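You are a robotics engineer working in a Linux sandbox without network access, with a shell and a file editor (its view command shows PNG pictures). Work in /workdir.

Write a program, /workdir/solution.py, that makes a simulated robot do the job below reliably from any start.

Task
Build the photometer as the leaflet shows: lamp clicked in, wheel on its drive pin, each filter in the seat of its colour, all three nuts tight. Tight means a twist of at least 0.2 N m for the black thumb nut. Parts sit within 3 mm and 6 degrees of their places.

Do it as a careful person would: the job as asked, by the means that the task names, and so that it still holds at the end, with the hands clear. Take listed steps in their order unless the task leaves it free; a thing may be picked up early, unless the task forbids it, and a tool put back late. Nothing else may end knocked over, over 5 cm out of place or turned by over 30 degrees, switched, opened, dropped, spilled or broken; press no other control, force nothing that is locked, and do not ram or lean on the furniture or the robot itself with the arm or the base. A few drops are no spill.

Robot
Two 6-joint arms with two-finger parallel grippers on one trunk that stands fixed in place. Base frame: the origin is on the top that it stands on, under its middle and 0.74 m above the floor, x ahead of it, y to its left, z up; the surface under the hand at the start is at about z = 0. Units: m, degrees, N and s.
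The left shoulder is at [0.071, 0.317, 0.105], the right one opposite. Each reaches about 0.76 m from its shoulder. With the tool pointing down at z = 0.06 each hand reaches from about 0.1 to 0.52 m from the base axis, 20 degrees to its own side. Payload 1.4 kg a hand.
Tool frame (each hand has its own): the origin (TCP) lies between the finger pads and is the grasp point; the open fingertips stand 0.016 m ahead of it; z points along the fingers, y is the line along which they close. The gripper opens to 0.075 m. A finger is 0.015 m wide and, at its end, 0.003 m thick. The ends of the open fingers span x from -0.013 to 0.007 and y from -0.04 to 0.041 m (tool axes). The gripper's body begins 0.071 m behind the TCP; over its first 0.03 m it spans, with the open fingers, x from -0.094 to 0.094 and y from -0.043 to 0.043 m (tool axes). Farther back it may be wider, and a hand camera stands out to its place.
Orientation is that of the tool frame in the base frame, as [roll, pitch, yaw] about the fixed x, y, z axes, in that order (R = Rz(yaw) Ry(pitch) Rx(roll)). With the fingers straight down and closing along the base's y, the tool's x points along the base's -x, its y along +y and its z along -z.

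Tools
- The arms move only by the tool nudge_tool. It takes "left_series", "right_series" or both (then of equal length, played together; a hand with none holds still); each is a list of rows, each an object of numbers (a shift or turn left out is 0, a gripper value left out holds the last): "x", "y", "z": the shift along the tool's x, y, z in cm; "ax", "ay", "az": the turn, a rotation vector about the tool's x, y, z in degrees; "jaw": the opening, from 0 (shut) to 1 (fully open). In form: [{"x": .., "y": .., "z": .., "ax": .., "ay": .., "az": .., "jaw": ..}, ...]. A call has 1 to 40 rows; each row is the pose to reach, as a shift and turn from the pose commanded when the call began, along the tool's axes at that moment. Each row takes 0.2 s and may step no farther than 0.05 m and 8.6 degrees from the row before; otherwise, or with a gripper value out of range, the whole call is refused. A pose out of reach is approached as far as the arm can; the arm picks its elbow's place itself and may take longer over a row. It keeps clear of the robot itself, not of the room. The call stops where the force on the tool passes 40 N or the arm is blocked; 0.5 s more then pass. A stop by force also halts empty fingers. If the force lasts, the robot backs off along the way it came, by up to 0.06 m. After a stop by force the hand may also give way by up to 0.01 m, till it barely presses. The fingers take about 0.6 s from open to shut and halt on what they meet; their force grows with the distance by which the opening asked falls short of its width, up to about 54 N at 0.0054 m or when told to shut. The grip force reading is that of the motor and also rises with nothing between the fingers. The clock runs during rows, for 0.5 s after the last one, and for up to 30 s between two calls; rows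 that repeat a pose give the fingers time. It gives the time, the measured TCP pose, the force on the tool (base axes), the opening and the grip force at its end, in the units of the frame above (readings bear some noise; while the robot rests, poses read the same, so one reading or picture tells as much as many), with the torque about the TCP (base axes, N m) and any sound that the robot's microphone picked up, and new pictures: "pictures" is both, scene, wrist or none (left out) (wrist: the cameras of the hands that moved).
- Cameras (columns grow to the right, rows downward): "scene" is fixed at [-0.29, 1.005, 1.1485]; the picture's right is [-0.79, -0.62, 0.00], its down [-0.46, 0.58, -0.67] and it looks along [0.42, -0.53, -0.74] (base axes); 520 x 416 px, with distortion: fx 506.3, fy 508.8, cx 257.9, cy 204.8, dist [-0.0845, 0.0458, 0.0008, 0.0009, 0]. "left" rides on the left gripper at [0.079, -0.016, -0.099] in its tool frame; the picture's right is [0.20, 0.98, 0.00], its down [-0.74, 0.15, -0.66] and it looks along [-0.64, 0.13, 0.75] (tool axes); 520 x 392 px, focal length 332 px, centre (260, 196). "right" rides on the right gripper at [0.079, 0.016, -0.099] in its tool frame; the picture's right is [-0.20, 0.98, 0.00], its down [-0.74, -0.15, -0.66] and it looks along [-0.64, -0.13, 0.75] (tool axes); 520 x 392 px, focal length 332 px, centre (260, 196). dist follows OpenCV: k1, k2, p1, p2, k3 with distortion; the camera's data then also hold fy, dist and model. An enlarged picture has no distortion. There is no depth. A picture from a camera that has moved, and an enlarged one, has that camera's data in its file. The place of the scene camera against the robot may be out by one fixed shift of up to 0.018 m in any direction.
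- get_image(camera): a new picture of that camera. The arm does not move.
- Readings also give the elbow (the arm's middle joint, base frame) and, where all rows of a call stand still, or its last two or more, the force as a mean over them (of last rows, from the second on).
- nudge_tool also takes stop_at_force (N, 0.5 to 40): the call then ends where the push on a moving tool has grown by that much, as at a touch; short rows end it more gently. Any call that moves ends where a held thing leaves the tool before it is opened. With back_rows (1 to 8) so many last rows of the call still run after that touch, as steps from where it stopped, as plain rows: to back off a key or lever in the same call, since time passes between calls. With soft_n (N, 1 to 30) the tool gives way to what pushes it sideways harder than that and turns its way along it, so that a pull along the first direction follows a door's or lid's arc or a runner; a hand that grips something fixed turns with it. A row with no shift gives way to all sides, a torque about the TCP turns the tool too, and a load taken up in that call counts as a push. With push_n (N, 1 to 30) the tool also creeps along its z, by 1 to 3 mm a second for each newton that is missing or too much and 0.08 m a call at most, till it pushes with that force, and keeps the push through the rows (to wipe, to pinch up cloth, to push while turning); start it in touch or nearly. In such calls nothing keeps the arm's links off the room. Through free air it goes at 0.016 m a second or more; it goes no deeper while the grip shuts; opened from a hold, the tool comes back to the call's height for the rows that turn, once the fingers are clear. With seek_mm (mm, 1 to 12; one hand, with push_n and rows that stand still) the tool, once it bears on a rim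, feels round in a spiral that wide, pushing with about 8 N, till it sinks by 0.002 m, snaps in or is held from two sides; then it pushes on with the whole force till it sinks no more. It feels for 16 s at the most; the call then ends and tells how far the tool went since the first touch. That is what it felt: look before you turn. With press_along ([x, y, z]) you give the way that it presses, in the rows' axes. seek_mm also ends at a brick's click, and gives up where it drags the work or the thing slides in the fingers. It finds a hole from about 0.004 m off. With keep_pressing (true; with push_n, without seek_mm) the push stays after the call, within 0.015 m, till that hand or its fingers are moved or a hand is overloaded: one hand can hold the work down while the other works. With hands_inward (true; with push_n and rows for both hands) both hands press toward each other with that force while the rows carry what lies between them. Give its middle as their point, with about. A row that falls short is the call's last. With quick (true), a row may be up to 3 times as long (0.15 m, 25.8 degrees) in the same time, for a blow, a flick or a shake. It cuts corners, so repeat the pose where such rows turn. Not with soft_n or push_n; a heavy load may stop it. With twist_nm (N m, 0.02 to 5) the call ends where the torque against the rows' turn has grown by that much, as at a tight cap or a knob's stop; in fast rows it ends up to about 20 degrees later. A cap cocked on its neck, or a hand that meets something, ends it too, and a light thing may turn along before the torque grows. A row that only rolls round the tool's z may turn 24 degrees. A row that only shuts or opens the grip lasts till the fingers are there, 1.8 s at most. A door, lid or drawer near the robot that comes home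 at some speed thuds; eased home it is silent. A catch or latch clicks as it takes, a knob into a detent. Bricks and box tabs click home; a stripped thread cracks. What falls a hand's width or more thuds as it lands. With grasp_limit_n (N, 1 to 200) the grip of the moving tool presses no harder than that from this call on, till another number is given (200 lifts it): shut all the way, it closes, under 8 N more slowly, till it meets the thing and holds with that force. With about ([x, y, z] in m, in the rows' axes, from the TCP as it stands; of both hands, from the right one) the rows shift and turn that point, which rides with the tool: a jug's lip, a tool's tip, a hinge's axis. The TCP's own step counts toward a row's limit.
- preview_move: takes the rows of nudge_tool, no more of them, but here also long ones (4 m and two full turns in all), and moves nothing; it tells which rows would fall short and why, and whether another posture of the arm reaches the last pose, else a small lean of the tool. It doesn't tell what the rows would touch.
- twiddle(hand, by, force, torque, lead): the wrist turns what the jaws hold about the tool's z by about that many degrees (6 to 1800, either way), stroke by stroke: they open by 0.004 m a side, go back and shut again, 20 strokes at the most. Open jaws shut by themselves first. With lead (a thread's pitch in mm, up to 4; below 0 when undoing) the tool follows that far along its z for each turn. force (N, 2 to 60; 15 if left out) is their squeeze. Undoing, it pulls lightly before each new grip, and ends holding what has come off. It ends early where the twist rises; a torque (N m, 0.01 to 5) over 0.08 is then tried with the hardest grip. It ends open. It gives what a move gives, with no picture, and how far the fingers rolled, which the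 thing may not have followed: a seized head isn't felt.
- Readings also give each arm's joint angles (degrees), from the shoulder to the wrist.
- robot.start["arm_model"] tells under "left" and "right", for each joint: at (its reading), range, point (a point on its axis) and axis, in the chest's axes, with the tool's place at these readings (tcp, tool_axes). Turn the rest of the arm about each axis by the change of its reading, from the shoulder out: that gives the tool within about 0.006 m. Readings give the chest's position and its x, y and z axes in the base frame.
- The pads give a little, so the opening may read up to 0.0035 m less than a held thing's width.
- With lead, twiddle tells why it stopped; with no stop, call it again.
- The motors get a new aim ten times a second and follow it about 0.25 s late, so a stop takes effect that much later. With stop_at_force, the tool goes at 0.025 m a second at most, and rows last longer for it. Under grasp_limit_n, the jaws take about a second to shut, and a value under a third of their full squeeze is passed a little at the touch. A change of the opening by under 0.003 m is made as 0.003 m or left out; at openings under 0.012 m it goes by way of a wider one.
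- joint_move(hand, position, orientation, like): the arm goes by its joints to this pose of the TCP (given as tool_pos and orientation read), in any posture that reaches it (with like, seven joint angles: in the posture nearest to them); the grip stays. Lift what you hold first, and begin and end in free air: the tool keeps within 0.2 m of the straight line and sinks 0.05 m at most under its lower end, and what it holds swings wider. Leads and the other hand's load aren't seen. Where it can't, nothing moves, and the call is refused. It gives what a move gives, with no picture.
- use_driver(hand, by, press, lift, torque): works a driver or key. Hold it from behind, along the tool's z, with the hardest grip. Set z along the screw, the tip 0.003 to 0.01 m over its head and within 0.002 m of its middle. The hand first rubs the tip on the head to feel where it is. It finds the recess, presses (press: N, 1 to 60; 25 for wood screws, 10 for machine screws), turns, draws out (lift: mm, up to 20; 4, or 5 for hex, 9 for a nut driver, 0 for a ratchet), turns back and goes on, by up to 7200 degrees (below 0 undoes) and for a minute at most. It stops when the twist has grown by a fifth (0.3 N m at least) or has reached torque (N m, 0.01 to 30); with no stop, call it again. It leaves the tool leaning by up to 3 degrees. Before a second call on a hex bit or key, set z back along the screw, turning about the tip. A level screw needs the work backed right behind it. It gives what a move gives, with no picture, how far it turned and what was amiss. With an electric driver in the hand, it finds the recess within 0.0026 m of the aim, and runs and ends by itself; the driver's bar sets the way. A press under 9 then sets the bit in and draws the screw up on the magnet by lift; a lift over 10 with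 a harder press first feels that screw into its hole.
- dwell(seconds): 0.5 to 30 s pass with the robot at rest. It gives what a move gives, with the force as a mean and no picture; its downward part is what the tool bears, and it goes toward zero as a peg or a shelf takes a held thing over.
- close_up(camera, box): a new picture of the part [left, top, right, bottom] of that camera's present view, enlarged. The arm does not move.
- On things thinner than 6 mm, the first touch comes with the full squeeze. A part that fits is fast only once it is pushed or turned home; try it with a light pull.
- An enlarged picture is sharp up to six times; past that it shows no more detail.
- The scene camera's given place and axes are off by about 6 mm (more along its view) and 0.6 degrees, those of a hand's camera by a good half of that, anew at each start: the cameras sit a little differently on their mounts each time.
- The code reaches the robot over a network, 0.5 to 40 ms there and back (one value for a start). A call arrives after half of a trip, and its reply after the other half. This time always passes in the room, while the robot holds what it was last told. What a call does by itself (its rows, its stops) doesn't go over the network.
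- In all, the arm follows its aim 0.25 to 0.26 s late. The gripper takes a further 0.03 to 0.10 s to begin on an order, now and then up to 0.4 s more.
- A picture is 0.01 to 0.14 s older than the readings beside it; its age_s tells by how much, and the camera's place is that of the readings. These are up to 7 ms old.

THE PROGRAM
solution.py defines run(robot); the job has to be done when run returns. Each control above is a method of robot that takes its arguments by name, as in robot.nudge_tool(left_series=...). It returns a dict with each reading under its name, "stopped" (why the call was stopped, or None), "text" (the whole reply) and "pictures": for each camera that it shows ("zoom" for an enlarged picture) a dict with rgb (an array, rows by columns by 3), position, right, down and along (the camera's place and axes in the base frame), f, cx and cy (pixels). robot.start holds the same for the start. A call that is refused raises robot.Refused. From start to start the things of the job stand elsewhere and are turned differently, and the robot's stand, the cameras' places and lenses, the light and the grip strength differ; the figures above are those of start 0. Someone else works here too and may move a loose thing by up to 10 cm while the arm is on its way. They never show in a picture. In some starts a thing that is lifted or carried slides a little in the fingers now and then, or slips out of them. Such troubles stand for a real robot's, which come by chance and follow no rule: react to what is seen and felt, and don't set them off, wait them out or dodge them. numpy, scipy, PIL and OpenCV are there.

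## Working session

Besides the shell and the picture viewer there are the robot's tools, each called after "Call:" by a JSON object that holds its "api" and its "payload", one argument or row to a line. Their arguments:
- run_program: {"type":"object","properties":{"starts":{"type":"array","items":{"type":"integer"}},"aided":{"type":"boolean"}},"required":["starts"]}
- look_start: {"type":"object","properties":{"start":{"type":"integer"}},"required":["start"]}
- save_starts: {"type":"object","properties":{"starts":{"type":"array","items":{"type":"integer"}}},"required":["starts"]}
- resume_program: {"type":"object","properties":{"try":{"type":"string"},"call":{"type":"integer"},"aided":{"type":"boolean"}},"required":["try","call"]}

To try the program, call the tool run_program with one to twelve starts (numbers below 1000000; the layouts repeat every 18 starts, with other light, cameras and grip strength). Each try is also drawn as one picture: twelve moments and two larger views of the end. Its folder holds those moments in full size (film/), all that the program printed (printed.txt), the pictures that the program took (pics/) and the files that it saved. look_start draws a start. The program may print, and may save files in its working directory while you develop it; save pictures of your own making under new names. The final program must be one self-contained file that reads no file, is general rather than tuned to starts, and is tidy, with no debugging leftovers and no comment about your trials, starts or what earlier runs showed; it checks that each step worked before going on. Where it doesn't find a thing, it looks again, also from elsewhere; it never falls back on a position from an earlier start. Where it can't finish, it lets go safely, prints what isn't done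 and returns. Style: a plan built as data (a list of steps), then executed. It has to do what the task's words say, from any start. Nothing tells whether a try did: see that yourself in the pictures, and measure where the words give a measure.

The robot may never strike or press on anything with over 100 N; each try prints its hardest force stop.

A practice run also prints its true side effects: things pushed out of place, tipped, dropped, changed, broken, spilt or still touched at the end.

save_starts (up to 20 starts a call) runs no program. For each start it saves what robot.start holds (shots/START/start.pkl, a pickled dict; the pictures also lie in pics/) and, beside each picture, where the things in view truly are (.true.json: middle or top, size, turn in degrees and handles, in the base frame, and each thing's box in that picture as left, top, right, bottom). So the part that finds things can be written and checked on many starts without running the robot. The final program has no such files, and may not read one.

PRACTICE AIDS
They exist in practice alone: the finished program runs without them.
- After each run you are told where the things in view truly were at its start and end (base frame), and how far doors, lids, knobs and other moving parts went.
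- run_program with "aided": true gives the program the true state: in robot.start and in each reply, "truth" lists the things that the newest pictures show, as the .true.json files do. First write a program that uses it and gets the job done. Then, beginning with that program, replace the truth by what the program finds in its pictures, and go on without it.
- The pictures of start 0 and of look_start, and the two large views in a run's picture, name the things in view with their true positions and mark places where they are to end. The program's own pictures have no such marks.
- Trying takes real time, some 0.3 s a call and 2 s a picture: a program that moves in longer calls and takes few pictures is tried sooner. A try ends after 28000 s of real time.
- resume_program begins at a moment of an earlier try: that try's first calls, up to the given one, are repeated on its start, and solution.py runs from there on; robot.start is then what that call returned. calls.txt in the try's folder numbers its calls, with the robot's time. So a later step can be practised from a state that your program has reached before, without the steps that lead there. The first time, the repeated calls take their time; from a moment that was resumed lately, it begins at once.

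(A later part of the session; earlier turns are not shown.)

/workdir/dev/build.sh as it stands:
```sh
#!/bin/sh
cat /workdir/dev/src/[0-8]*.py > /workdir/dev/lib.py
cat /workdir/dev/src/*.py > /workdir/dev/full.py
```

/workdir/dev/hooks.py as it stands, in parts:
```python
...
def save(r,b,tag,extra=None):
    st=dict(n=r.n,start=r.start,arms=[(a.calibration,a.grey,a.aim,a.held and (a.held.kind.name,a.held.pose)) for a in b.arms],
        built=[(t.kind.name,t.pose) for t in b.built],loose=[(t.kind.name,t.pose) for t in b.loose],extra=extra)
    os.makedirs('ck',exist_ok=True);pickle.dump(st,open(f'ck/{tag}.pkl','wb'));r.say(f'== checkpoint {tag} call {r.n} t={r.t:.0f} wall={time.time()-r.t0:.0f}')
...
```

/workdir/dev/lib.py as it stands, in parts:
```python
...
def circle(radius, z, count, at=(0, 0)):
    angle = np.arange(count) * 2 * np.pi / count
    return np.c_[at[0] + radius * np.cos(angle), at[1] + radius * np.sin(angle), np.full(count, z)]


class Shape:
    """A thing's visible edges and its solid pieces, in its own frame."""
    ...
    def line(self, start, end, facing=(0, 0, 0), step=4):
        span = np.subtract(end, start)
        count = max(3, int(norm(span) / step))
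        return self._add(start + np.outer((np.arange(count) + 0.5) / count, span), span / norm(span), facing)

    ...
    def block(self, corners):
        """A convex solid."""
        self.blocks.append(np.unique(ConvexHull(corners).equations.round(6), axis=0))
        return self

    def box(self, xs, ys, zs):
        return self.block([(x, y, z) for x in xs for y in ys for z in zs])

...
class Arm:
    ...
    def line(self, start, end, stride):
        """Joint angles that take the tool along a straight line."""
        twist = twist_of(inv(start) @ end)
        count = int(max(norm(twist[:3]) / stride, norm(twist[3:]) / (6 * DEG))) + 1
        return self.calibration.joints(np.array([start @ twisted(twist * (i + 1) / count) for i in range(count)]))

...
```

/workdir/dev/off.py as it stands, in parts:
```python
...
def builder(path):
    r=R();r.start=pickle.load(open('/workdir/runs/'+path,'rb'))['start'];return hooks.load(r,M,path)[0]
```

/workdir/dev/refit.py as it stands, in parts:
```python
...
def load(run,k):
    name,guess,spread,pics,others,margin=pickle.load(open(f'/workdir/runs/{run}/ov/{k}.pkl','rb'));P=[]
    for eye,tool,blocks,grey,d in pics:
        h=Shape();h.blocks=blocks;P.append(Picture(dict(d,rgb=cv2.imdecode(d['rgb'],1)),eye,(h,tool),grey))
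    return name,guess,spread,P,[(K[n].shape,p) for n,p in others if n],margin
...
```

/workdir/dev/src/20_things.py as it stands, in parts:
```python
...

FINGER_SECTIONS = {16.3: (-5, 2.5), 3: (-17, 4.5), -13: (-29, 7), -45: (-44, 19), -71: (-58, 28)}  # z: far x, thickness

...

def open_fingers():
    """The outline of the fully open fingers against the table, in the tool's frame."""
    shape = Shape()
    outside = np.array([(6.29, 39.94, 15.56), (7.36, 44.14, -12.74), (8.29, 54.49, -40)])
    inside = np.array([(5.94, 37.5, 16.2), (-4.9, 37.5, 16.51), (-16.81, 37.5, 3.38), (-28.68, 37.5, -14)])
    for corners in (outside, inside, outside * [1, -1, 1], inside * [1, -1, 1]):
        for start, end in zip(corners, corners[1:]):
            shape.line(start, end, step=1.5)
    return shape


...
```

```bash
cd /workdir/dev/src; cat 60_builder.py; cat ../hooks.py
```

```text
# --------------------------------------------------------------- the builder

PARKED = (-50, -10, 75, 85, 0, 110)  # joint angles of the right arm, in degrees
SURVEY = ([(bearing, -10, 75, 85, 0, 110) for bearing in (-50, -20, 10, 40)]
          + [(bearing, -15, 85, 85, 10, -110) for bearing in (55, 20, -15, -50)])
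SQUEEZE = 40  # newtons
PITCH = 1.25
TIGHT = 0.42  # newton metres as they are read, the wrist's own friction included
GAP = 14  # how far over its first touch a part is lined up


class Builder:
    """Knows where everything is, and carries out the steps."""

    def __init__(self, robot):
        self.arms = [Arm(robot, side) for side in ("left", "right")]
        self.fixed = [Thing(POLE, np.eye(4))] + [Thing(SHOULDER, shift(*arm.chain.axis)) for arm in self.arms]
        self.built, self.loose = [], []

    def room(self, without=None):
        return [thing for thing in self.fixed + self.built + self.loose if thing is not without]

    def piece(self, kind):
        return next(thing for thing in self.built if thing.kind is kind)

    def park(self, arm):
        if abs(arm.joints - arm.posture(*PARKED)).max() > 10 * DEG:
            arm.travel(arm.posture(*PARKED), self.room())

    def take_turn(self, arm):
        for other in self.arms:
            if other is not arm:
                self.park(other)

    # ---- looking round

    def tour(self, arm, stops):
        """(arm, joint angles, picture data) for each stop."""
        self.take_turn(arm)
        shots = []
        for stop in stops:
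            arm.travel(stop, self.room(), FULL_OPENING)
            arm.rest()
            shots.append((arm, arm.joints, arm.look().data))
        return shots

    def get_bearings(self):
        """Finds the base, calibrates both arms on it, and finds the loose parts."""
        for arm in self.arms:
            arm.travel(np.r_[arm.joints[0], arm.TUCKED, 0], self.room())
        shots, base = [], None
        for arm in self.arms:
            own = self.tour(arm, [arm.posture(*stop) for stop in SURVEY])
            shots += own
            arm.grey = table_grey([arm.picture(data) for _, _, data in own])
            pictures = [arm.picture(data, joints) for _, joints, data in own]
            if not arm.calibration.add_fingers(pictures):
                raise Trouble(f"the {arm.side} camera does not show its fingers")
            for (_, joints, _), picture in zip(own, pictures):
                found = find_base(picture)
                if found:
                    arm.calibration.add_base(joints, picture.eye, found)
                    base = shift(*found.pose[:2, 3]) @ turn(2, yaw_of(found.pose))
        if base is None:
            raise Trouble("the base is not in sight")
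        self.built = [Thing(BASE, base)]
        self.calibrate()
        for arm in self.arms[::-1]:
            self.take_turn(arm)
            for stop in arm.viewpoints(self.piece(BASE).place + (0, 0, 45), self.room(), 6):
                shots += self.tour(arm, [stop])
                picture = arm.picture(shots[-1][2])
                found = find_base(picture, self.piece(BASE).pose) or find_base(picture)
                if found:
                    arm.calibration.add_base(arm.joints, picture.eye, found)
                    self.calibrate()
        pictures = [arm.picture(data, joints, FULL_OPENING) for arm, joints, data in shots]
        self.loose = find_things([step.kind for step in PLAN], pictures, self.built + self.fixed)

    def calibrate(self):
        base = self.piece(BASE)
        base.pose = calibrate([arm.calibration for arm in self.arms], base.pose)

    # ---- taking

    def choose(self, step):
        """The loose part for the step and the easiest way to carry it."""
        options = []
        for thing in self.loose:
            if thing.kind is step.kind:
                room, width = self.room(thing), step.kind.grip[0]
                stroke = STROKE * (step.fastening == "screw")
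                for arm in self.arms:
                    taking = effort(arm, thing.pose, step.kind, 25, width + 2 * PLAY, room)
                    putting = effort(arm, self.target(step), step.kind, step.travel + GAP, width + PLAY, room, stroke)
                    options.append((thing, best_carry(arm, step.kind, taking, putting)))
        return min(options, key=lambda option: option[1].cost)

    def target(self, step):
        return self.piece(step.guide).pose @ shift(*step.at)

    def measure(self, arm, thing, error, close):
        """Updates the pose of a standing thing from a picture."""
        picture = arm.close_up(thing.points) if close else arm.look()
        others = [other.solid for other in self.room(thing) if norm(other.place - thing.place) < 150]
        laid = fit(thing.kind.shape, thing.pose, slack((error, error, 2), (0.3, 0.3, error)), [picture], others, 1)
        if not laid.good(0.45) or not close and picture.likeness(thing.kind, laid.pose[None])[0] < 0.25:
            raise Trouble(f"the {thing.kind.name} is not where it was")
        thing.pose = levelled(laid.pose) if thing.kind.period else thing.pose @ shift(*(inv(thing.pose) @ laid.pose)[:3, 3])

    def take(self, thing, carry):
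        arm, kind, (width, tips) = carry.arm, thing.kind, thing.kind.grip
        self.take_turn(arm)
        arm.travel(arm.raised(thing.pose @ carry.grip, max(80, kind.height + 25) - tips), self.room(), width + 2 * PLAY)
        arm.rest()
        self.measure(arm, thing, 6, close=False)
        self.measure(arm, thing, 1.5, close=True)
        arm.move(arm.calibration.tool(arm.raised(thing.pose @ carry.grip, kind.height - tips + 10)))
        arm.move(arm.calibration.tool(arm.raised(thing.pose @ carry.grip, kind.height - tips + 6)))
        self.measure(arm, thing, 1.5, close=True)
        arm.move(shift(z=4) @ thing.pose @ carry.grip, 6)
        arm.settle(thing.pose @ carry.grip, 1.2, tries=3)
        arm.set_fingers(0, grasp_limit_n=SQUEEZE)
        held = inv(arm.tool) @ thing.pose
        held[1, 3] = 0
        arm.held = Thing(kind, held)
        arm.check_grip()
        self.loose.remove(thing)
        arm.move(shift(z=25) @ arm.tool, 8)
        arm.move(arm.calibration.tool(arm.raised(arm.tool, 40)))

    # ---- putting

    def see_guide(self, step, pictures, part, error):
        """The place for the step as these pictures show it."""
        guide = self.piece(step.guide)
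        others = [thing.solid for thing in self.built if thing is not guide] + [part.solid]
        play = 0.5 if step.guide is BASE else 1.5
        seen = fit(guide.kind.shape, guide.pose, slack(error, (error / 5, error / 5, play), shift(*step.at)), pictures, others, 1.5)
        if not seen.good(0.35):
            raise Trouble(f"the {guide.kind.name} is not seen")
        return seen.pose @ shift(*step.at)

    def line_up(self, arm, step, spin, error, sag=1.5):
        """Looks at the held part and at the guide, and returns the part's place as this arm sees it."""
        held = arm.held
        part = Thing(held.kind, arm.tool @ held.pose)
        entry = Thing(held.kind, shift(z=step.travel) @ self.target(step))
        wide, close = arm.look(), arm.close_up(np.vstack([part.points, entry.points]))
        pads = inv(held.pose) @ shift(z=10)
        laid = fit(part.kind.shape, part.pose, slack((error, 0.5, error), (0.7, 2 * error, 1), pads), [close],
                   [thing.solid for thing in self.built], 0.7)
        if not laid.good(0.35):
            raise Trouble(f"the {part.kind.name} is not seen in the hand")
        part.pose = laid.pose if part.kind.period else laid.pose @ turn(2, -twist_of(inv(part.pose) @ laid.pose)[5])
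        held.pose = inv(arm.tool) @ part.pose
        return self.see_guide(step, [wide, close], part, sag) @ turn(2, spin)

    def hover(self, arm, step, place):
        """Lines the held part up just over its place, and returns that place."""
        spin = yaw_of(inv(self.target(step)) @ place)

        def tool(gap):
            return shift(z=step.travel + gap) @ place @ inv(arm.held.pose)

        arm.move(tool(GAP), 6)
        place = self.line_up(arm, step, spin, 2, 2.5)
        arm.settle(tool(8), 1.5, arm.held.place, 2)
        place = self.line_up(arm, step, spin, 0.7, 2.5)
        arm.move(tool(5), 4)
        arm.settle(tool(3), 0.9, arm.held.place, 3)
        return place

    def bring(self, step, carry):
        place = self.target(step) @ turn(2, carry.spin)
        carry.arm.travel(carry.arm.raised(shift(z=step.travel + GAP) @ place @ inv(carry.arm.held.pose), 8), self.room())
        return self.hover(carry.arm, step, place)

    def height(self, arm, step, place):
        """How far above its place the held part is seen to be."""
        part = arm.tool @ arm.held.pose
        seen = self.line_up(arm, step, yaw_of(inv(self.target(step)) @ part), 1, 3)
        return (inv(seen) @ arm.tool @ arm.held.pose)[2, 3]

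    def lower(self, arm, step, place):
        """Slides the held part down as far as it goes under a light push."""
        goal = shift(z=step.stop) @ place @ inv(arm.held.pose)
        for _ in range(3):
            rows = arm.line(arm.tool, shift(z=-1.5) @ goal, 4)
            free = arm.play([*rows, rows[-1]], stop_at_force=16)
            if not free or arm.push > 8 or arm.tool[2, 3] < goal[2, 3] + 0.7:
                break

    def insert(self, arm, step, place):
        """Lowers the part, and lines it up afresh as long as it stays on a rim. Returns its place."""
        for _ in range(4):
            self.lower(arm, step, place)
            if self.height(arm, step, place) < step.stop + 2.2:
                return place
            place = self.hover(arm, step, place)
        raise Trouble(f"the {step.kind.name} does not go in")

    def click(self, arm, step, place):
        """Presses the part on, harder and harder, till it is heard to snap."""
        seat = place @ inv(arm.held.pose)
        for depth in range(0, 20, 2):
            if not arm.snapped and arm.push < 32:
                arm.play([arm.calibration.joints(shift(z=-depth) @ seat)], touching=True)
        arm.play(arm.line(arm.aimed, shift(z=-1) @ seat, 3), touching=True)
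        if not arm.snapped:
            raise Trouble(f"the {step.kind.name} did not click")

    def screw(self, arm, step, place):
        """Runs the nut down stroke by stroke and tightens it."""
        grip, height = inv(arm.held.pose), step.stop
        angles = np.arange(-90, 91, 5) * DEG
        tools = np.array([shift(z=z) @ place @ turn(2, angles) @ grip for z in (0, height)])
        fine = ((joint_room(arm.calibration.joints(tools)) > DEG)
                & (arm.gaps(tools, self.room(), step.kind.grip[0] + PLAY, with_held=False) > 0)).all(0)
        low, high = angles[(angles < 0) & ~fine].max(initial=-95 * DEG), angles[(angles > 0) & ~fine].min(initial=95 * DEG)
        low, high = min(low + 5 * DEG, -20 * DEG), max(high - 5 * DEG, 20 * DEG)

        def heading():
            return yaw_of(inv(place) @ arm.tool @ arm.held.pose)

        def arc(start, end, stride):
            angles = np.linspace(start, end, int(abs(end - start) / (stride * DEG)) + 2)[1:]
            return list(arm.calibration.joints(shift(z=height) @ place @ turn(2, angles) @ grip))

        def regrip(end, squeeze):
            here, back = arc(heading(), heading(), 8), arc(heading(), end, 16)
            wide = [step.kind.grip[0] + PLAY] * (len(back) + 3)
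            arm.play(here * 2 + back + back[-1:] * 2, wide + [0], touching=True, quick=True, grasp_limit_n=squeeze)
            arm.check_grip()

        def tight():
            regrip(min(high, low + 60 * DEG), 200)
            for row in arc(heading(), max(low, heading() - 40 * DEG), 3):
                arm.play([row], touching=True)
                if arm.twist > TIGHT:
                    return True
            return False

        arm.play(arc(heading(), high, 7.9), touching=True)
        for stroke in range(int(2 * step.stop / PITCH * 2 * np.pi / (high - low))):
            free = arm.play(arc(high, low, 7.9), touching=True, twist_nm=0.25)
            height = max(0, height - PITCH * (high - heading()) / (2 * np.pi))
            if not free or stroke % 4 == 3:
                height = self.height(arm, step, place)
            if not free and height < 2.5 and tight():
                return
            regrip(high, SQUEEZE)
        raise Trouble(f"the {step.kind.name} does not get tight")

    def let_go(self, arm, step):
        arm.play([arm.joints], touching=True)
        arm.held = None
        arm.set_fingers(step.kind.grip[0] + PLAY)
        arm.move(shift(z=max(step.kind.height, step.travel) - step.kind.grip[1] + 8) @ arm.tool, 5)

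    def check(self, arm, step, spin):
        """Looks whether the part stands in its place, and notes it as built."""
        part = Thing(step.kind, self.target(step) @ turn(2, spin))
        arm.set_fingers(max(40, arm.opening))
        wide, close = arm.look(), arm.close_up(part.points)
        place = self.see_guide(step, [wide, close], part, 2.5) @ turn(2, spin)
        laid = fit(part.kind.shape, place, slack((0.7, 0.7, 2), (1.5, 1.5, 2)), [close], [thing.solid for thing in self.built], 1)
        miss = twist_of(inv(place) @ laid.pose)
        if not laid.good(0.35) or norm(miss[:3]) > 2.5 or norm(miss[3:5]) > 4 * DEG:
            raise Trouble(f"the {part.kind.name} is not in its place")
        if part.kind.period:
            part.pose = part.pose @ shift(*miss[:2]) @ turn(2, miss[5])
        self.built.append(part)

    def carry_out(self, step):
        thing, carry = self.choose(step)
        arm = carry.arm
        self.take(thing, carry)
        arm.snapped = False
        place = self.insert(arm, step, self.bring(step, carry))
        if step.fastening:
            getattr(self, step.fastening)(arm, step, place)
        self.let_go(arm, step)
        self.check(arm, step, carry.spin)
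"""development hooks: log calls, fits and overlays"""
import numpy as np,time,os,pickle,cv2,inspect,re
np.set_printoptions(precision=1,suppress=True,linewidth=200)
class Dev:
    def __init__(s,robot,M,overlays=True):
        s.r=robot;s.M=M;s.start=robot.start;s.f=open('log.txt','w',buffering=1);s.n=0;s.t=0;s.k=0;s.t0=time.time();s.truth={};s.calls=[];os.makedirs('ov',exist_ok=True);s.keep(robot.start)
        fit0=M.fit;names={id(k.shape):k.name for k in [M.BASE]+[st.kind for st in M.PLAN]}
        def fit(shape,guess,spread,pictures,others=(),margin=2.0):
            F=fit0(shape,guess,spread,pictures,others,margin);who=inspect.stack(0)[1].function
            if who not in('sightings','find_base','add_fingers') or (who=='find_base' and F.quality>.6):
                d=M.twist_of(M.inv(guess)@F.pose);d[:3]=F.pose[:3,3]-guess[:3,3];d[3:]/=M.DEG;s.k+=1
                s.say(f'  fit{s.k} {who} {names.get(id(shape))} q{F.quality:.2f} n{F.count} at{F.pose[:3,3]} d{d}')
                if overlays and who!='find_base':
                    ims=[]
                    for p in pictures:
                        im=p.data['rgb'].copy()
                        for x,y in M.Outline(p,shape,F.pose,others,margin).pixels: cv2.circle(im,(int(round(x)),int(round(y))),1,(255,0,255),-1)
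                        ims.append(cv2.resize(im,(520,392)))
                    cv2.imwrite(f'ov/{s.k}.jpg',np.hstack(ims)[...,::-1]);pickle.dump((names.get(id(shape)),guess,spread,[(p.eye,p.hand[1],p.hand[0].blocks,p.grey,dict(p.data,rgb=cv2.imencode('.png',p.data['rgb'])[1])) for p in pictures],[(names.get(id(a)),b) for a,b in others],margin),open(f'ov/{s.k}.pkl','wb'))
            return F
        M.fit=fit
    def say(s,*a): print(*a,file=s.f)
    def keep(s,o):
        for t in o.get('truth') or []: s.truth[t['name'],tuple(t['centre'])]=t
    def __getattr__(s,n):
        f=getattr(s.r,n)
        def g(**k):
            o=f(**k);s.n+=1;s.t=o.get('time_s',s.t);s.last=o;s.keep(o);who=[x.function for x in inspect.stack(0)[1:4]]
            h=k.get('hand') or ('left' if 'left_series' in k else 'right' if 'right_series' in k else None)
            if h:
                rows=k.get(h+'_series');ex={a:b for a,b in k.items() if 'series' not in a and a!='hand'}
                odd=[l for l in o["text"].split("\n") if l and not re.match(r"(left|right|chest |time_s|truth)",l.strip())]
                s.say(f"#{s.n} {s.t:.0f}s {h[0]} {'<'.join(w for w in who if w!='play')} {len(rows) if rows else n} p{1000*np.array(o[h+'_tool_pos'])} F{np.array(o[h+'_wrist_force'])} T{np.round(o[h+'_ft_torque'],2).tolist()} o{1000*o[h+'_opening']:.1f}",ex or '',*[l[:300] for l in odd])
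            return o
        return g

def names(M): return {k.name:k for k in [M.BASE]+[st.kind for st in M.PLAN]}
def save(r,b,tag,extra=None):
    st=dict(n=r.n,start=r.start,arms=[(a.calibration,a.grey,a.aim,a.held and (a.held.kind.name,a.held.pose)) for a in b.arms],
        built=[(t.kind.name,t.pose) for t in b.built],loose=[(t.kind.name,t.pose) for t in b.loose],extra=extra)
    os.makedirs('ck',exist_ok=True);pickle.dump(st,open(f'ck/{tag}.pkl','wb'));r.say(f'== checkpoint {tag} call {r.n} t={r.t:.0f} wall={time.time()-r.t0:.0f}')
def load(r,M,path):
    st=pickle.load(open('/workdir/runs/'+path,'rb'));now=r.start;r.start=st['start'];r.n=st['n'];b=M.Builder(r);K=names(M)
    for a,(c,g,aim,h) in zip(b.arms,st['arms']):
        a.calibration,a.chain,a.grey,a.aim,a.reply=c,c.chain,g,aim,now;a.held=h and M.Thing(K[h[0]],h[1])
    b.built=[M.Thing(K[n],p) for n,p in st['built']];b.loose=[M.Thing(K[n],p) for n,p in st['loose']]
    return b,st['extra']
```

View /workdir/start0/pics/000_scene.png

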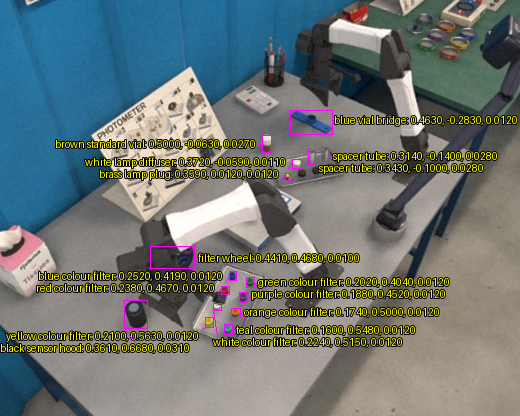

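```bash
cd /workdir; cat solution.py; ls runs; ls runs/023_start18 runs/023_start18/pics; cat dev/off.py dev/mont.py; du -sh runs; df -h /workdir | tail -1; nproc; free -m
```

```text
import sys; sys.path.insert(0,'/workdir/dev')
import lib as M,hooks,pickle,time
from lib import *
def run(robot):
    sc=robot.start['pictures']['scene'];eye=camera_read(sc);p=np.array([330,330,330.]);d=(p-eye[:3,3]);d/=norm(d)
    robot.nudge_tool(left_series=[{'z':-3},{'z':-6}])
    out=[]
    for mode in (0,1):
        z=np.cross([0,0,1],d);z/=norm(z);z*=np.sign(z[0])
        R=np.c_[np.cross(d,z),d,z] if mode==0 else np.c_[-d,np.cross(z,-d),z]
        o=robot.joint_move(hand='left',position=(p/1000).tolist(),orientation=Rotation.from_matrix(R).as_euler('xyz',degrees=True).tolist())
        o=robot.nudge_tool(left_series=[{'jaw':.56}]);o=robot.dwell(seconds=1);T=pose_read(o,'left')
        u=Picture(sc,eye).project(carried(T,np.array([(-10,0,-60.)])))[0]
        out.append((T,robot.close_up(camera='scene',box=[int(u[0]-80),int(u[1]-64),int(u[0]+80),int(u[1]+64)])['pictures']['zoom']))
    pickle.dump(out,open('side.pkl','wb'))
002_start1
003_start7
004_start7
005_start7
006_start7
007_start7
008_start7
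009_start18
009_start19
009_start20
009_start21
009_start22
009_start23
010_start24
010_start25
010_start26
010_start27
010_start28
010_start29
010_start30
010_start31
010_start32
010_start33
010_start34
010_start35
011_start19
011_start22
011_start26
011_start27
011_start33
012_start19
012_start27
012_start33
013_start18
013_start21
013_start26
014_start18
015_start18
015_start21
015_start22
015_start26
016_start22
017_start22
018_start22
019_start18
019_start21
019_start22
019_start23
019_start24
019_start27
020_start27
021_start27
022_start27
023_start18
runs/023_start18:
calls.txt
film
film.png
pics
printed.txt
solution.py

runs/023_start18/pics:
000_left.json
000_left.png
000_right.json
000_right.png
000_scene.json
000_scene.png
005_zoom.json
005_zoom.png
"""offline builder from a checkpoint"""
import sys;sys.path.insert(0,'/workdir/dev')
import lib as M,hooks,pickle,numpy as np,time
from lib import *
class R: pass
def builder(path):
    r=R();r.start=pickle.load(open('/workdir/runs/'+path,'rb'))['start'];return hooks.load(r,M,path)[0]
import sys
from PIL import Image
def mont(files,out,cols=3,scale=1.0):
    ims=[Image.open(f).convert('RGB') if isinstance(f,str) else Image.fromarray(f) for f in files]
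    w=max(i.size[0] for i in ims); h=max(i.size[1] for i in ims)
    cols=min(cols,len(ims)); rows=(len(ims)+cols-1)//cols
    W=Image.new('RGB',(w*cols,h*rows))
    for k,i in enumerate(ims): W.paste(i,((k%cols)*w,(k//cols)*h))
    if scale!=1: W=W.resize((int(W.size[0]*scale),int(W.size[1]*scale)),Image.LANCZOS)
    W.save(out)
if __name__=='__main__': mont(sys.argv[3:],sys.argv[1],int(sys.argv[2]))
2.5G	runs
/dev/vda        252G  3.9G   78G   5% /
2
               total        used        free      shared  buff/cache   available
Mem:            3987         366        3558          13         289        3620
Swap:              0           0           0
```

View /workdir/runs/023_start18/pics/005_zoom.png

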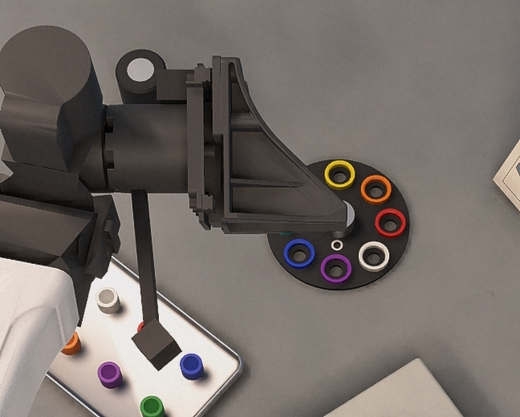

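```bash
cd /workdir; cat runs/023_start18/pics/005_zoom.json; cat runs/023_start18/calls.txt | cut -c1-400; cat runs/023_start18/printed.txt | head -30
```

```text
{"position": [0.0799, -0.0473, 1.1631], "right": [0.8336, -0.5524, 0.0], "down": [-0.5301, -0.7998, -0.2816], "along": [0.1556, 0.2347, -0.9595], "f": 1410.7, "cx": 354.5, "cy": 534.1, "age_s": 0.109}1 0.9 s nudge_tool
2 2.4 s joint_move
3 3.3 s nudge_tool
4 4.8 s dwell
5 4.8 s close_up
Traceback (most recent call last):
  File "solution.py", line 11, in run
    o=robot.joint_move(hand='left',position=(p/1000).tolist(),orientation=Rotation.from_matrix(R).as_euler('xyz',degrees=True).tolist())
Refused: it found no way there; nothing moved
```

```bash
cd /workdir; python3 -c "
from PIL import Image,ImageDraw
im=Image.open('runs/023_start18/pics/005_zoom.png').convert('RGB').crop((170,40,370,260)).resize((1000,1100),Image.LANCZOS)
import numpy as np
a=(255*(np.array(im)/255.)**0.6).astype('uint8');im=Image.fromarray(a)
d=ImageDraw.Draw(im)
for u in range(180,370,20): d.line([((u-170)*5,0),((u-170)*5,1100)],fill=(0,200,255));d.text(((u-170)*5+2,2),str(u),fill=(255,0,0))
for v in range(60,260,20): d.line([(0,(v-40)*5),(1000,(v-40)*5)],fill=(0,200,255));d.text((2,(v-40)*5+2),str(v),fill=(255,0,0))
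im.save('v/a.png')"
```

```text
(no output)
```

View /workdir/v/a.png

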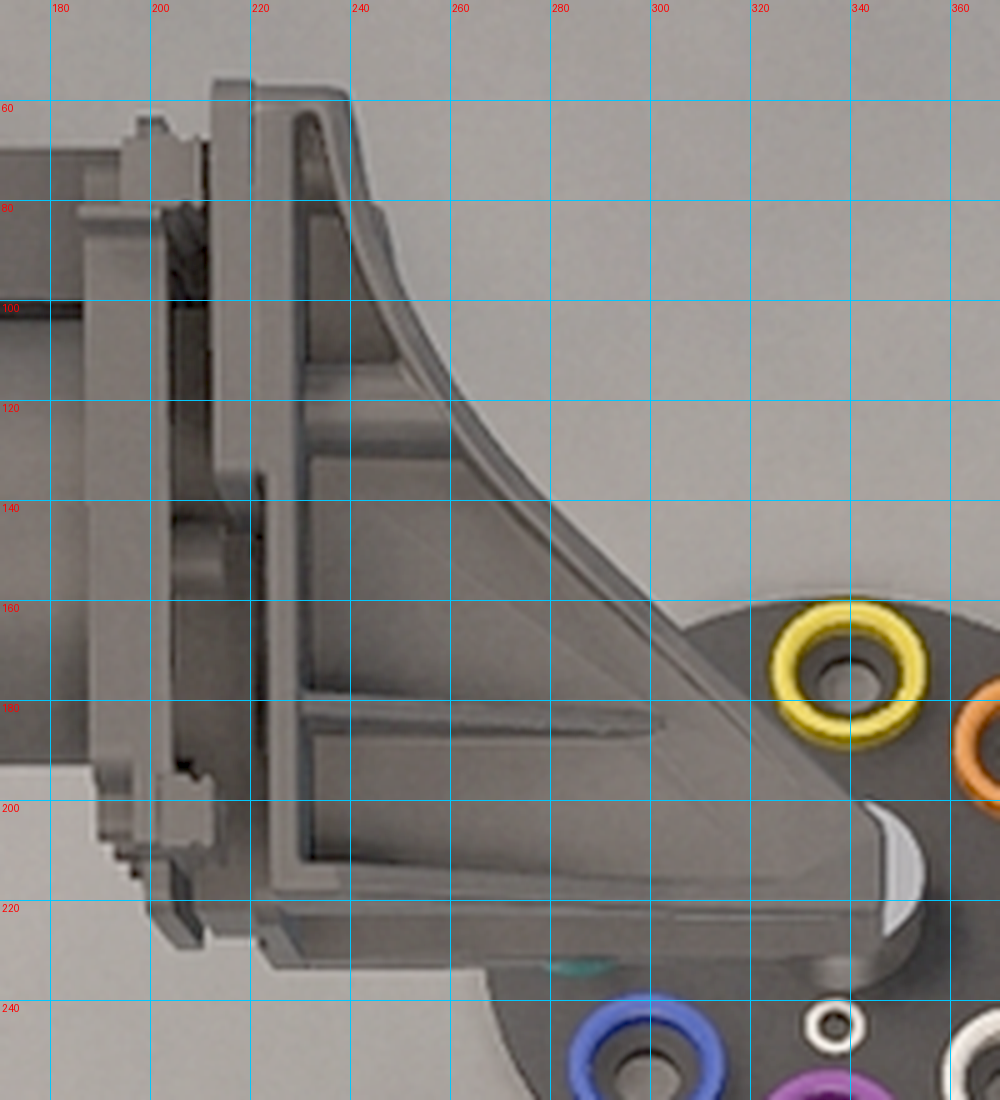

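```bash
cd /workdir/dev; cat t15.py t16.py t10.py | head -90; python3 -c "
import pickle;T=pickle.load(open('truth.pkl','rb'));print(type(T));k=list(T)[0];print(k);
for t in (T[k].values() if isinstance(T[k],dict) else T[k]): print(t)" | cut -c1-220 | head -40
```

```text
from t10 import *
for k in [1,2,3,4,5,6,7,10,12,13,14,15,16,17]:
    V=pickle.load(open(f'/tmp/votes{k}.pkl','rb'));st,S,base,things=scene(k);line=f'{k}'
    for kind in (VIAL,DIFFUSER,SPACER,FILTERS['white']):
        P=[T[:2,3] for kk,T in things if kk is kind];W=[(s,p,min(norm(p[:2]-q) for q in P)) for s,n,p in V if n==kind.name]
        t=min(max([s for s,p,d in W if norm(p[:2]-q)<10]+[0]) for q in P);f=max([(s,tuple(p)) for s,p,d in W if d>18]);near=min(things,key=lambda a:norm(a[1][:2,3]-f[1][:2]))
        line+=f' | {kind.name[:5]} {t:.2f} / {f[0]:.2f} ({near[0].name[:6]} {norm(near[1][:2,3]-f[1][:2]):.0f})'
    print(line)
from t10 import *
class R: pass
for k in range(18):
    st,S,base,things=scene(k);r=R();r.start=st;arms=[Arm(r,h) for h in('left','right')];t=time.time()
    loose=[Thing(kk,levelled(T)) for kk,T in things];pl=[l for l in loose if l.kind is PLUG][0];sp=[l for l in loose if l.kind is SPACER];df=[l for l in loose if l.kind is DIFFUSER][0]
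    u=(sp[0].place-df.place);u=u/norm(u)*50
    loose=[l for l in loose if l.kind is not NUT]+[Thing(NUT,shift(*(pl.place+u*i))) for i in(1,2,3)]
    built=[Thing(BASE,base)];fixed=[Thing(POLE,np.eye(4))]+[Thing(SHOULDER,shift(*a.chain.axis)) for a in arms];line=f'{k:2}'
    for step in PLAN:
        th=[l for l in loose if l.kind is step.kind][0];loose.remove(th);target=[b for b in built if b.kind is step.guide][0].pose@shift(*step.at);room=loose+built+fixed;w=step.kind.grip[0]
        ef=[(effort(a,th.pose,step.kind,25,w+2*PLAY,room),effort(a,target,step.kind,step.travel+12,w+8,room,STROKE*(step.fastening=='screw'))) for a in arms]
        c=min((best_carry(a,step.kind,*e) for a,e in zip(arms,ef)),key=lambda c:c.cost)
        line+=f" {step.kind.name[:3]}:"+(f"{c.arm.side[0]}{np.arcsin(c.grip[2,0])/-DEG:.0f}" if c.cost<99 else 'X'+''.join('%d%d'%(e[0].min()<99,e[1].min()<99) for e in ef))
        built.append(Thing(step.kind,target))
    print(line,f'{time.time()-t:.0f}s')
from t1 import *
CAL=pickle.load(open('survcal.pkl','rb'))
BY=[200,-100,50,200,0,-100,250,0,-300,-100,-200,200,-100,300,-100,0,200,200]
KN={'brass lamp plug':PLUG,'white lamp diffuser':DIFFUSER,'spacer tube':SPACER,'blue vial bridge':BRIDGE,'black thumb nut':NUT,'filter wheel':WHEEL,'brown standard vial':VIAL,'black sensor hood':HOOD,**{c+' colour filter':k for c,k in FILTERS.items()}}
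def scene(k):
    st,S,T=load(k);base,err=CAL[k];C={h:Calibration(st,h) for h in err}
    for h in C: C[h].set(err[h])
    for s in S:
        c=C[s['h']];s['q']=c.chain.joints(pose_read(s['o'],s['h']));tool=c.tool(s['q']);s['pic']=Picture(s['pics'][0],tool@c.camera,(hand_shape(75),tool));s['ok']=len(c.base_views)
    G=base@inv(shift(285 if k in(6,7) else 335,BY[k])@turn(2,-90*DEG))
    things=[(KN[t['name']],G@shift(1000*t['centre'][0],1000*t['centre'][1],1000*t['foot_top_z'][0])@turn(2,t['yaw']*DEG)) for t in T if t['name'] in KN]
    return st,S,base,things
if __name__=='__main__':
  D=[]
  for k in range(18):
    st,S,base,things=scene(k)
    for s in S:
        pic=s['pic'];rgb=pic.rgb[:280:4,::4].reshape(-1,3)
        for kind,W in things+[(BASE,base)]:
            if not pic.shows(carried(W,np.array([[0,0,kind.height/2.]])),margin=15)[0]: continue
            F=fit(kind.shape,W,slack((6,6,1),(.3,.3,3)),[pic])
            if not F.good(.45,30): continue
            for name,P in kind.patches:
                P=carried(F.pose,P);P=P[pic.shows(P,[(kind.shape,F.pose@shift(0,0,-1.5))])]
                if len(P)>2: D.append(dict(k=k,h=s['h'],kind=kind.name,name=name,c=np.median(sample(pic.rgb,pic.project(P)[None])[0],0),d=norm(pic.eye[:3,3]-W[:3,3]),q=F.quality,off=norm(F.pose[:2,3]-W[:2,3])))
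    for h in('left','right'):
        A=np.vstack([s['pic'].rgb[:250:4,::4].reshape(-1,3) for s in S if s['h']==h]);sat=(A.max(1)-A.min(1))/A.max(1);A=A[(sat<.3)&(A.mean(1)>70)&(A.max(1)<240)]
        g=np.median(A/A.mean(1,keepdims=True),0)*np.median(A.mean(1))
        for d in D:
            if d['k']==k and d['h']==h: d['g']=g
        print(k,h,g.round(),end=' ')
  pickle.dump(D,open('colours.pkl','wb'))
<class 'dict'>
0
{'name': 'white lamp diffuser', 'centre': [0.372, -0.059, 0.011], 'size': [0.026, 0.026, 0.014], 'yaw': -126.0, 'tilt': 0, 'foot_top_z': [0.004, 0.019]}
{'name': 'filter wheel', 'centre': [0.441, 0.468, 0.01], 'size': [0.132, 0.132, 0.02], 'yaw': -36.0, 'tilt': 0, 'foot_top_z': [0.0, 0.02]}
{'name': 'red colour filter', 'centre': [0.238, 0.467, 0.012], 'size': [0.02, 0.02, 0.016], 'yaw': -74.0, 'tilt': 0, 'foot_top_z': [0.004, 0.02]}
{'name': 'orange colour filter', 'centre': [0.174, 0.5, 0.012], 'size': [0.02, 0.02, 0.016], 'yaw': -74.0, 'tilt': 0, 'foot_top_z': [0.004, 0.02]}
{'name': 'yellow colour filter', 'centre': [0.21, 0.563, 0.012], 'size': [0.02, 0.02, 0.016], 'yaw': -74.0, 'tilt': 0, 'foot_top_z': [0.004, 0.02]}
{'name': 'green colour filter', 'centre': [0.202, 0.404, 0.012], 'size': [0.02, 0.02, 0.016], 'yaw': -74.0, 'tilt': 0, 'foot_top_z': [0.004, 0.02]}
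{'name': 'blue colour filter', 'centre': [0.252, 0.419, 0.012], 'size': [0.02, 0.02, 0.016], 'yaw': -74.0, 'tilt': 0, 'foot_top_z': [0.004, 0.02]}
{'name': 'purple colour filter', 'centre': [0.188, 0.452, 0.012], 'size': [0.02, 0.02, 0.016], 'yaw': -74.0, 'tilt': 0, 'foot_top_z': [0.004, 0.02]}
{'name': 'white colour filter', 'centre': [0.224, 0.515, 0.012], 'size': [0.02, 0.02, 0.016], 'yaw': -74.0, 'tilt': 0, 'foot_top_z': [0.004, 0.02]}
{'name': 'spacer tube', 'centre': [0.343, -0.1, 0.028], 'size': [0.018, 0.017, 0.048], 'yaw': -126.0, 'tilt': 0, 'foot_top_z': [0.004, 0.052]}
{'name': 'spacer tube', 'centre': [0.314, -0.14, 0.028], 'size': [0.018, 0.017, 0.048], 'yaw': -126.0, 'tilt': 0, 'foot_top_z': [0.004, 0.052]}
{'name': 'blue vial bridge', 'centre': [0.463, -0.283, 0.012], 'size': [0.038, 0.16, 0.024], 'yaw': 89.0, 'tilt': 0, 'foot_top_z': [0.0, 0.024]}
{'name': 'brown standard vial', 'centre': [0.5, -0.063, 0.027], 'size': [0.032, 0.032, 0.053], 'yaw': -14.0, 'tilt': 0, 'foot_top_z': [0.0, 0.053]}
{'name': 'black sensor hood', 'centre': [0.361, 0.668, 0.031], 'size': [0.046, 0.046, 0.062], 'yaw': 41.0, 'tilt': 0, 'foot_top_z': [0.0, 0.062]}
{'name': 'brass lamp plug', 'centre': [0.359, 0.012, 0.012], 'size': [0.018, 0.018, 0.016], 'yaw': -126.0, 'tilt': 0, 'foot_top_z': [0.004, 0.02]}
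{'name': 'black thumb nut', 'centre': [0.33, -0.029, 0.012], 'size': [0.027, 0.026, 0.016], 'yaw': -126.0, 'tilt': 0, 'foot_top_z': [0.004, 0.02]}
{'name': 'teal colour filter', 'centre': [0.16, 0.548, 0.012], 'size': [0.02, 0.02, 0.016], 'yaw': -74.0, 'tilt': 0, 'foot_top_z': [0.004, 0.02]}
```

```bash
cd /workdir/dev; python3 - <<'E'
import re
s=open('src/20_things.py').read()
old=s[s.index('FINGER_SECTIONS = '):s.index('def open_fingers')]
new='''FINGER = np.array([  # along the tool's z: how far back a finger reaches in x, and its thickness
    (-71, -94, 28), (-54, -94, 23), (-47, -72, 20), (-40, -60, 17), (-27, -45, 12), (-13, -31, 7), (3, -17, 4.5),
    (16.3, -5, 2.5)])


def hand_shape(opening):
    """The fingers and what else of the hand its camera sees, in the tool's frame."""
    shape = Shape().box((-94, 12), (-70, 70), (-140, -58))
    for side in (-1, 1):
        for sections in (FINGER[5:], FINGER[3:6], FINGER[1:4]):
            shape.block([(x, side * (opening / 2 + y), z) for z, back, thickness in sections
                         for x in (7.5, back) for y in (0, thickness)])
    return shape


def hand_points(opening, side):
    """Points all over the hand, in the tool's frame."""
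    points = []
    for z in (16.3, 12, 8, 3, -2, -8, -13, -20, -27, -34, -40, -47, -54):
        back, thickness = (np.interp(z, FINGER[:, 0], column) for column in FINGER.T[1:])
        points += [(x, sign * (opening / 2 + y), z) for x in np.linspace(back, 7, 4 if z > 0 else 6 if z > -30 else 8)
                   for y in (0, thickness) for sign in (-1, 1)]
    points += [(x, y, z) for x in np.linspace(-94, 10, 8) for y in np.linspace(-43, 43, 7) for z in (-71, -101)]
    camera = np.array([84, -16 if side == "left" else 16, -103])
    points += [camera + (x, y, z) for x in (-15, 15) for y in (-15, 0, 15) for z in (-15, 15)]
    return np.vstack([points, np.linspace(camera, (-10, 0, -140), 6)]
                     + [circle(36, z, 8, (-44, 0)) for z in (-140, -180)])


'''
open('src/20_things.py','w').write(s.replace(old,new))
E
sh build.sh; python3 -c "
from off import *
b=builder('019_start27/ck/0.pkl')
for t in b.loose: print(t.kind.name,t.place)
"; time python3 t16.py 2>&1 | cut -c1-260
```

```text
wheel [440.4 265.3   1.3]
bridge [ 510.9 -362.     1.5]
hood [266.2 380.2   2.5]
red filter [269.6 142.4   0.6]
green filter [217.4  91.6   0.8]
blue filter [270.1  92.5   1.1]
orange filter [217.3 192.2   0.6]
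purple filter [217.9 142.5   1.5]
teal filter [216.7 242.4   2.3]
thumb nut [ 272.3 -450.6   -0. ]
yellow filter [269.5 243.6   2.8]
thumb nut [ 269.4 -399.9    0.1]
lamp plug [ 262.  -299.4    2.5]
spacer [ 324.1 -447.7    0.3]
white filter [269.9 193.2  -1.4]
thumb nut [ 265.8 -348.7   -1.6]
spacer [ 321.6 -397.7    2.6]
diffuser [ 317.6 -346.8    0.5]
vial [ 148.2 -397.8   -0.2]
 0 lam:l-0 dif:l-5 whe:l-0 thu:l-0 red:l5 ora:l5 yel:l5 gre:l5 tea:l5 blu:l5 pur:l5 whi:l5 spa:l15 spa:l20 bri:r-30 thu:l10 thu:l-0 via:l-25 hoo:l15 14s
 1 lam:r-5 dif:r-0 whe:l-10 thu:r5 red:r-5 ora:r-5 yel:l-10 gre:r5 tea:l-5 blu:r5 pur:r5 whi:r-10 spa:r15 spa:r10 bri:r5 thu:r10 thu:r5 via:r-10 hoo:r15 17s
 2 lam:r-0 dif:r-5 whe:l5 thu:r15 red:l5 ora:l-0 yel:l5 gre:l5 tea:l5 blu:l5 pur:l5 whi:l5 spa:r20 spa:r15 bri:r-10 thu:r20 thu:r10 via:r20 hoo:l20 16s
 3 lam:l-0 dif:l-0 whe:l-0 thu:l-0 red:l5 ora:l5 yel:l5 gre:l5 tea:l5 blu:l5 pur:l5 whi:l5 spa:l15 spa:l10 bri:l30 thu:l5 thu:l-0 via:r40 hoo:l-30 15s
 4 lam:r-0 dif:r-5 whe:l-5 thu:r10 red:l-5 ora:l-5 yel:l-5 gre:l5 tea:l5 blu:l5 pur:l5 whi:l5 spa:r-15 spa:r10 bri:r20 thu:r15 thu:r5 via:r-15 hoo:l25 16s
 5 lam:r-0 dif:r-0 whe:l15 thu:r5 red:r5 ora:r-5 yel:l-10 gre:r5 tea:l-5 blu:r5 pur:r5 whi:r-5 spa:r15 spa:r10 bri:r5 thu:r10 thu:r5 via:r-10 hoo:l35 18s
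 6 lam:l-0 dif:l-0 whe:l5 thu:l-0 red:l5 ora:l5 yel:l5 gre:l5 tea:l5 blu:l5 pur:l5 whi:l5 spa:l10 spa:l15 bri:l-0 thu:l5 thu:l-0 via:l10 hoo:l15 16s
 7 lam:r-5 dif:r-5 whe:l5 thu:r10 red:l5 ora:l5 yel:l5 gre:l5 tea:l5 blu:l5 pur:l5 whi:l5 spa:r15 spa:r10 bri:l10 thu:r10 thu:r5 via:r15 hoo:l20 20s
 8 lam:r-0 dif:r-0 whe:r5 thu:r-0 red:r5 ora:r5 yel:r5 gre:r5 tea:r5 blu:r5 pur:r5 whi:r5 spa:r10 spa:r10 bri:r5 thu:r5 thu:r5 via:r-25 hoo:r25 17s
 9 lam:r-0 dif:r-0 whe:l-15 thu:r5 red:r-5 ora:l-15 yel:l-15 gre:r-5 tea:l-5 blu:l-5 pur:l-5 whi:r-15 spa:r20 spa:r10 bri:r5 thu:r10 thu:r5 via:r-10 hoo:l35 17s
10 lam:r-0 dif:r-0 whe:r-15 thu:r5 red:r5 ora:r5 yel:r5 gre:r5 tea:r5 blu:r5 pur:r5 whi:r5 spa:r20 spa:r10 bri:r5 thu:r5 thu:r5 via:r10 hoo:r40 16s
11 lam:l-0 dif:l-0 whe:l-0 thu:l5 red:l5 ora:l5 yel:l5 gre:l5 tea:l5 blu:l5 pur:l5 whi:l5 spa:l10 spa:l5 bri:l10 thu:l5 thu:l5 via:r40 hoo:l25 16s
12 lam:r-0 dif:r-0 whe:l20 thu:r5 red:r-10 ora:l-15 yel:l-10 gre:r-5 tea:l-5 blu:l-5 pur:l-5 whi:l-5 spa:r20 spa:r10 bri:r20 thu:r10 thu:r5 via:r10 hoo:l35 15s
13 lam:l-0 dif:l-0 whe:X1100 thu:l-0 red:l5 ora:l5 yel:l5 gre:l5 tea:l5 blu:l5 pur:l5 whi:l5 spa:l15 spa:l10 bri:l-0 thu:l5 thu:l5 via:X0110 hoo:l15 14s
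14 lam:r-0 dif:r-0 whe:l-15 thu:r5 red:r-5 ora:r-5 yel:l-10 gre:r-5 tea:l-5 blu:l-5 pur:l-5 whi:r-15 spa:r15 spa:r10 bri:r-5 thu:r10 thu:r5 via:r-10 hoo:l35 16s
15 lam:r-0 dif:r-5 whe:l5 thu:r10 red:l-5 ora:l-5 yel:l-5 gre:l5 tea:l5 blu:l5 pur:l5 whi:l5 spa:r-15 spa:r10 bri:r-10 thu:r15 thu:r5 via:r15 hoo:l25 15s
16 lam:l-0 dif:l-0 whe:l5 thu:l-0 red:l5 ora:l5 yel:l5 gre:l5 tea:l5 blu:l5 pur:l5 whi:l5 spa:l15 spa:l-10 bri:l10 thu:l5 thu:l-0 via:l10 hoo:l-20 16s
17 lam:l-0 dif:l-0 whe:l5 thu:l-0 red:l5 ora:l5 yel:l5 gre:l5 tea:l5 blu:l5 pur:l5 whi:l5 spa:l15 spa:l-15 bri:l-0 thu:l10 thu:l-5 via:l-20 hoo:l15 16s
real	4m50.088s
user	7m12.441s
sys	0m1.604s
```

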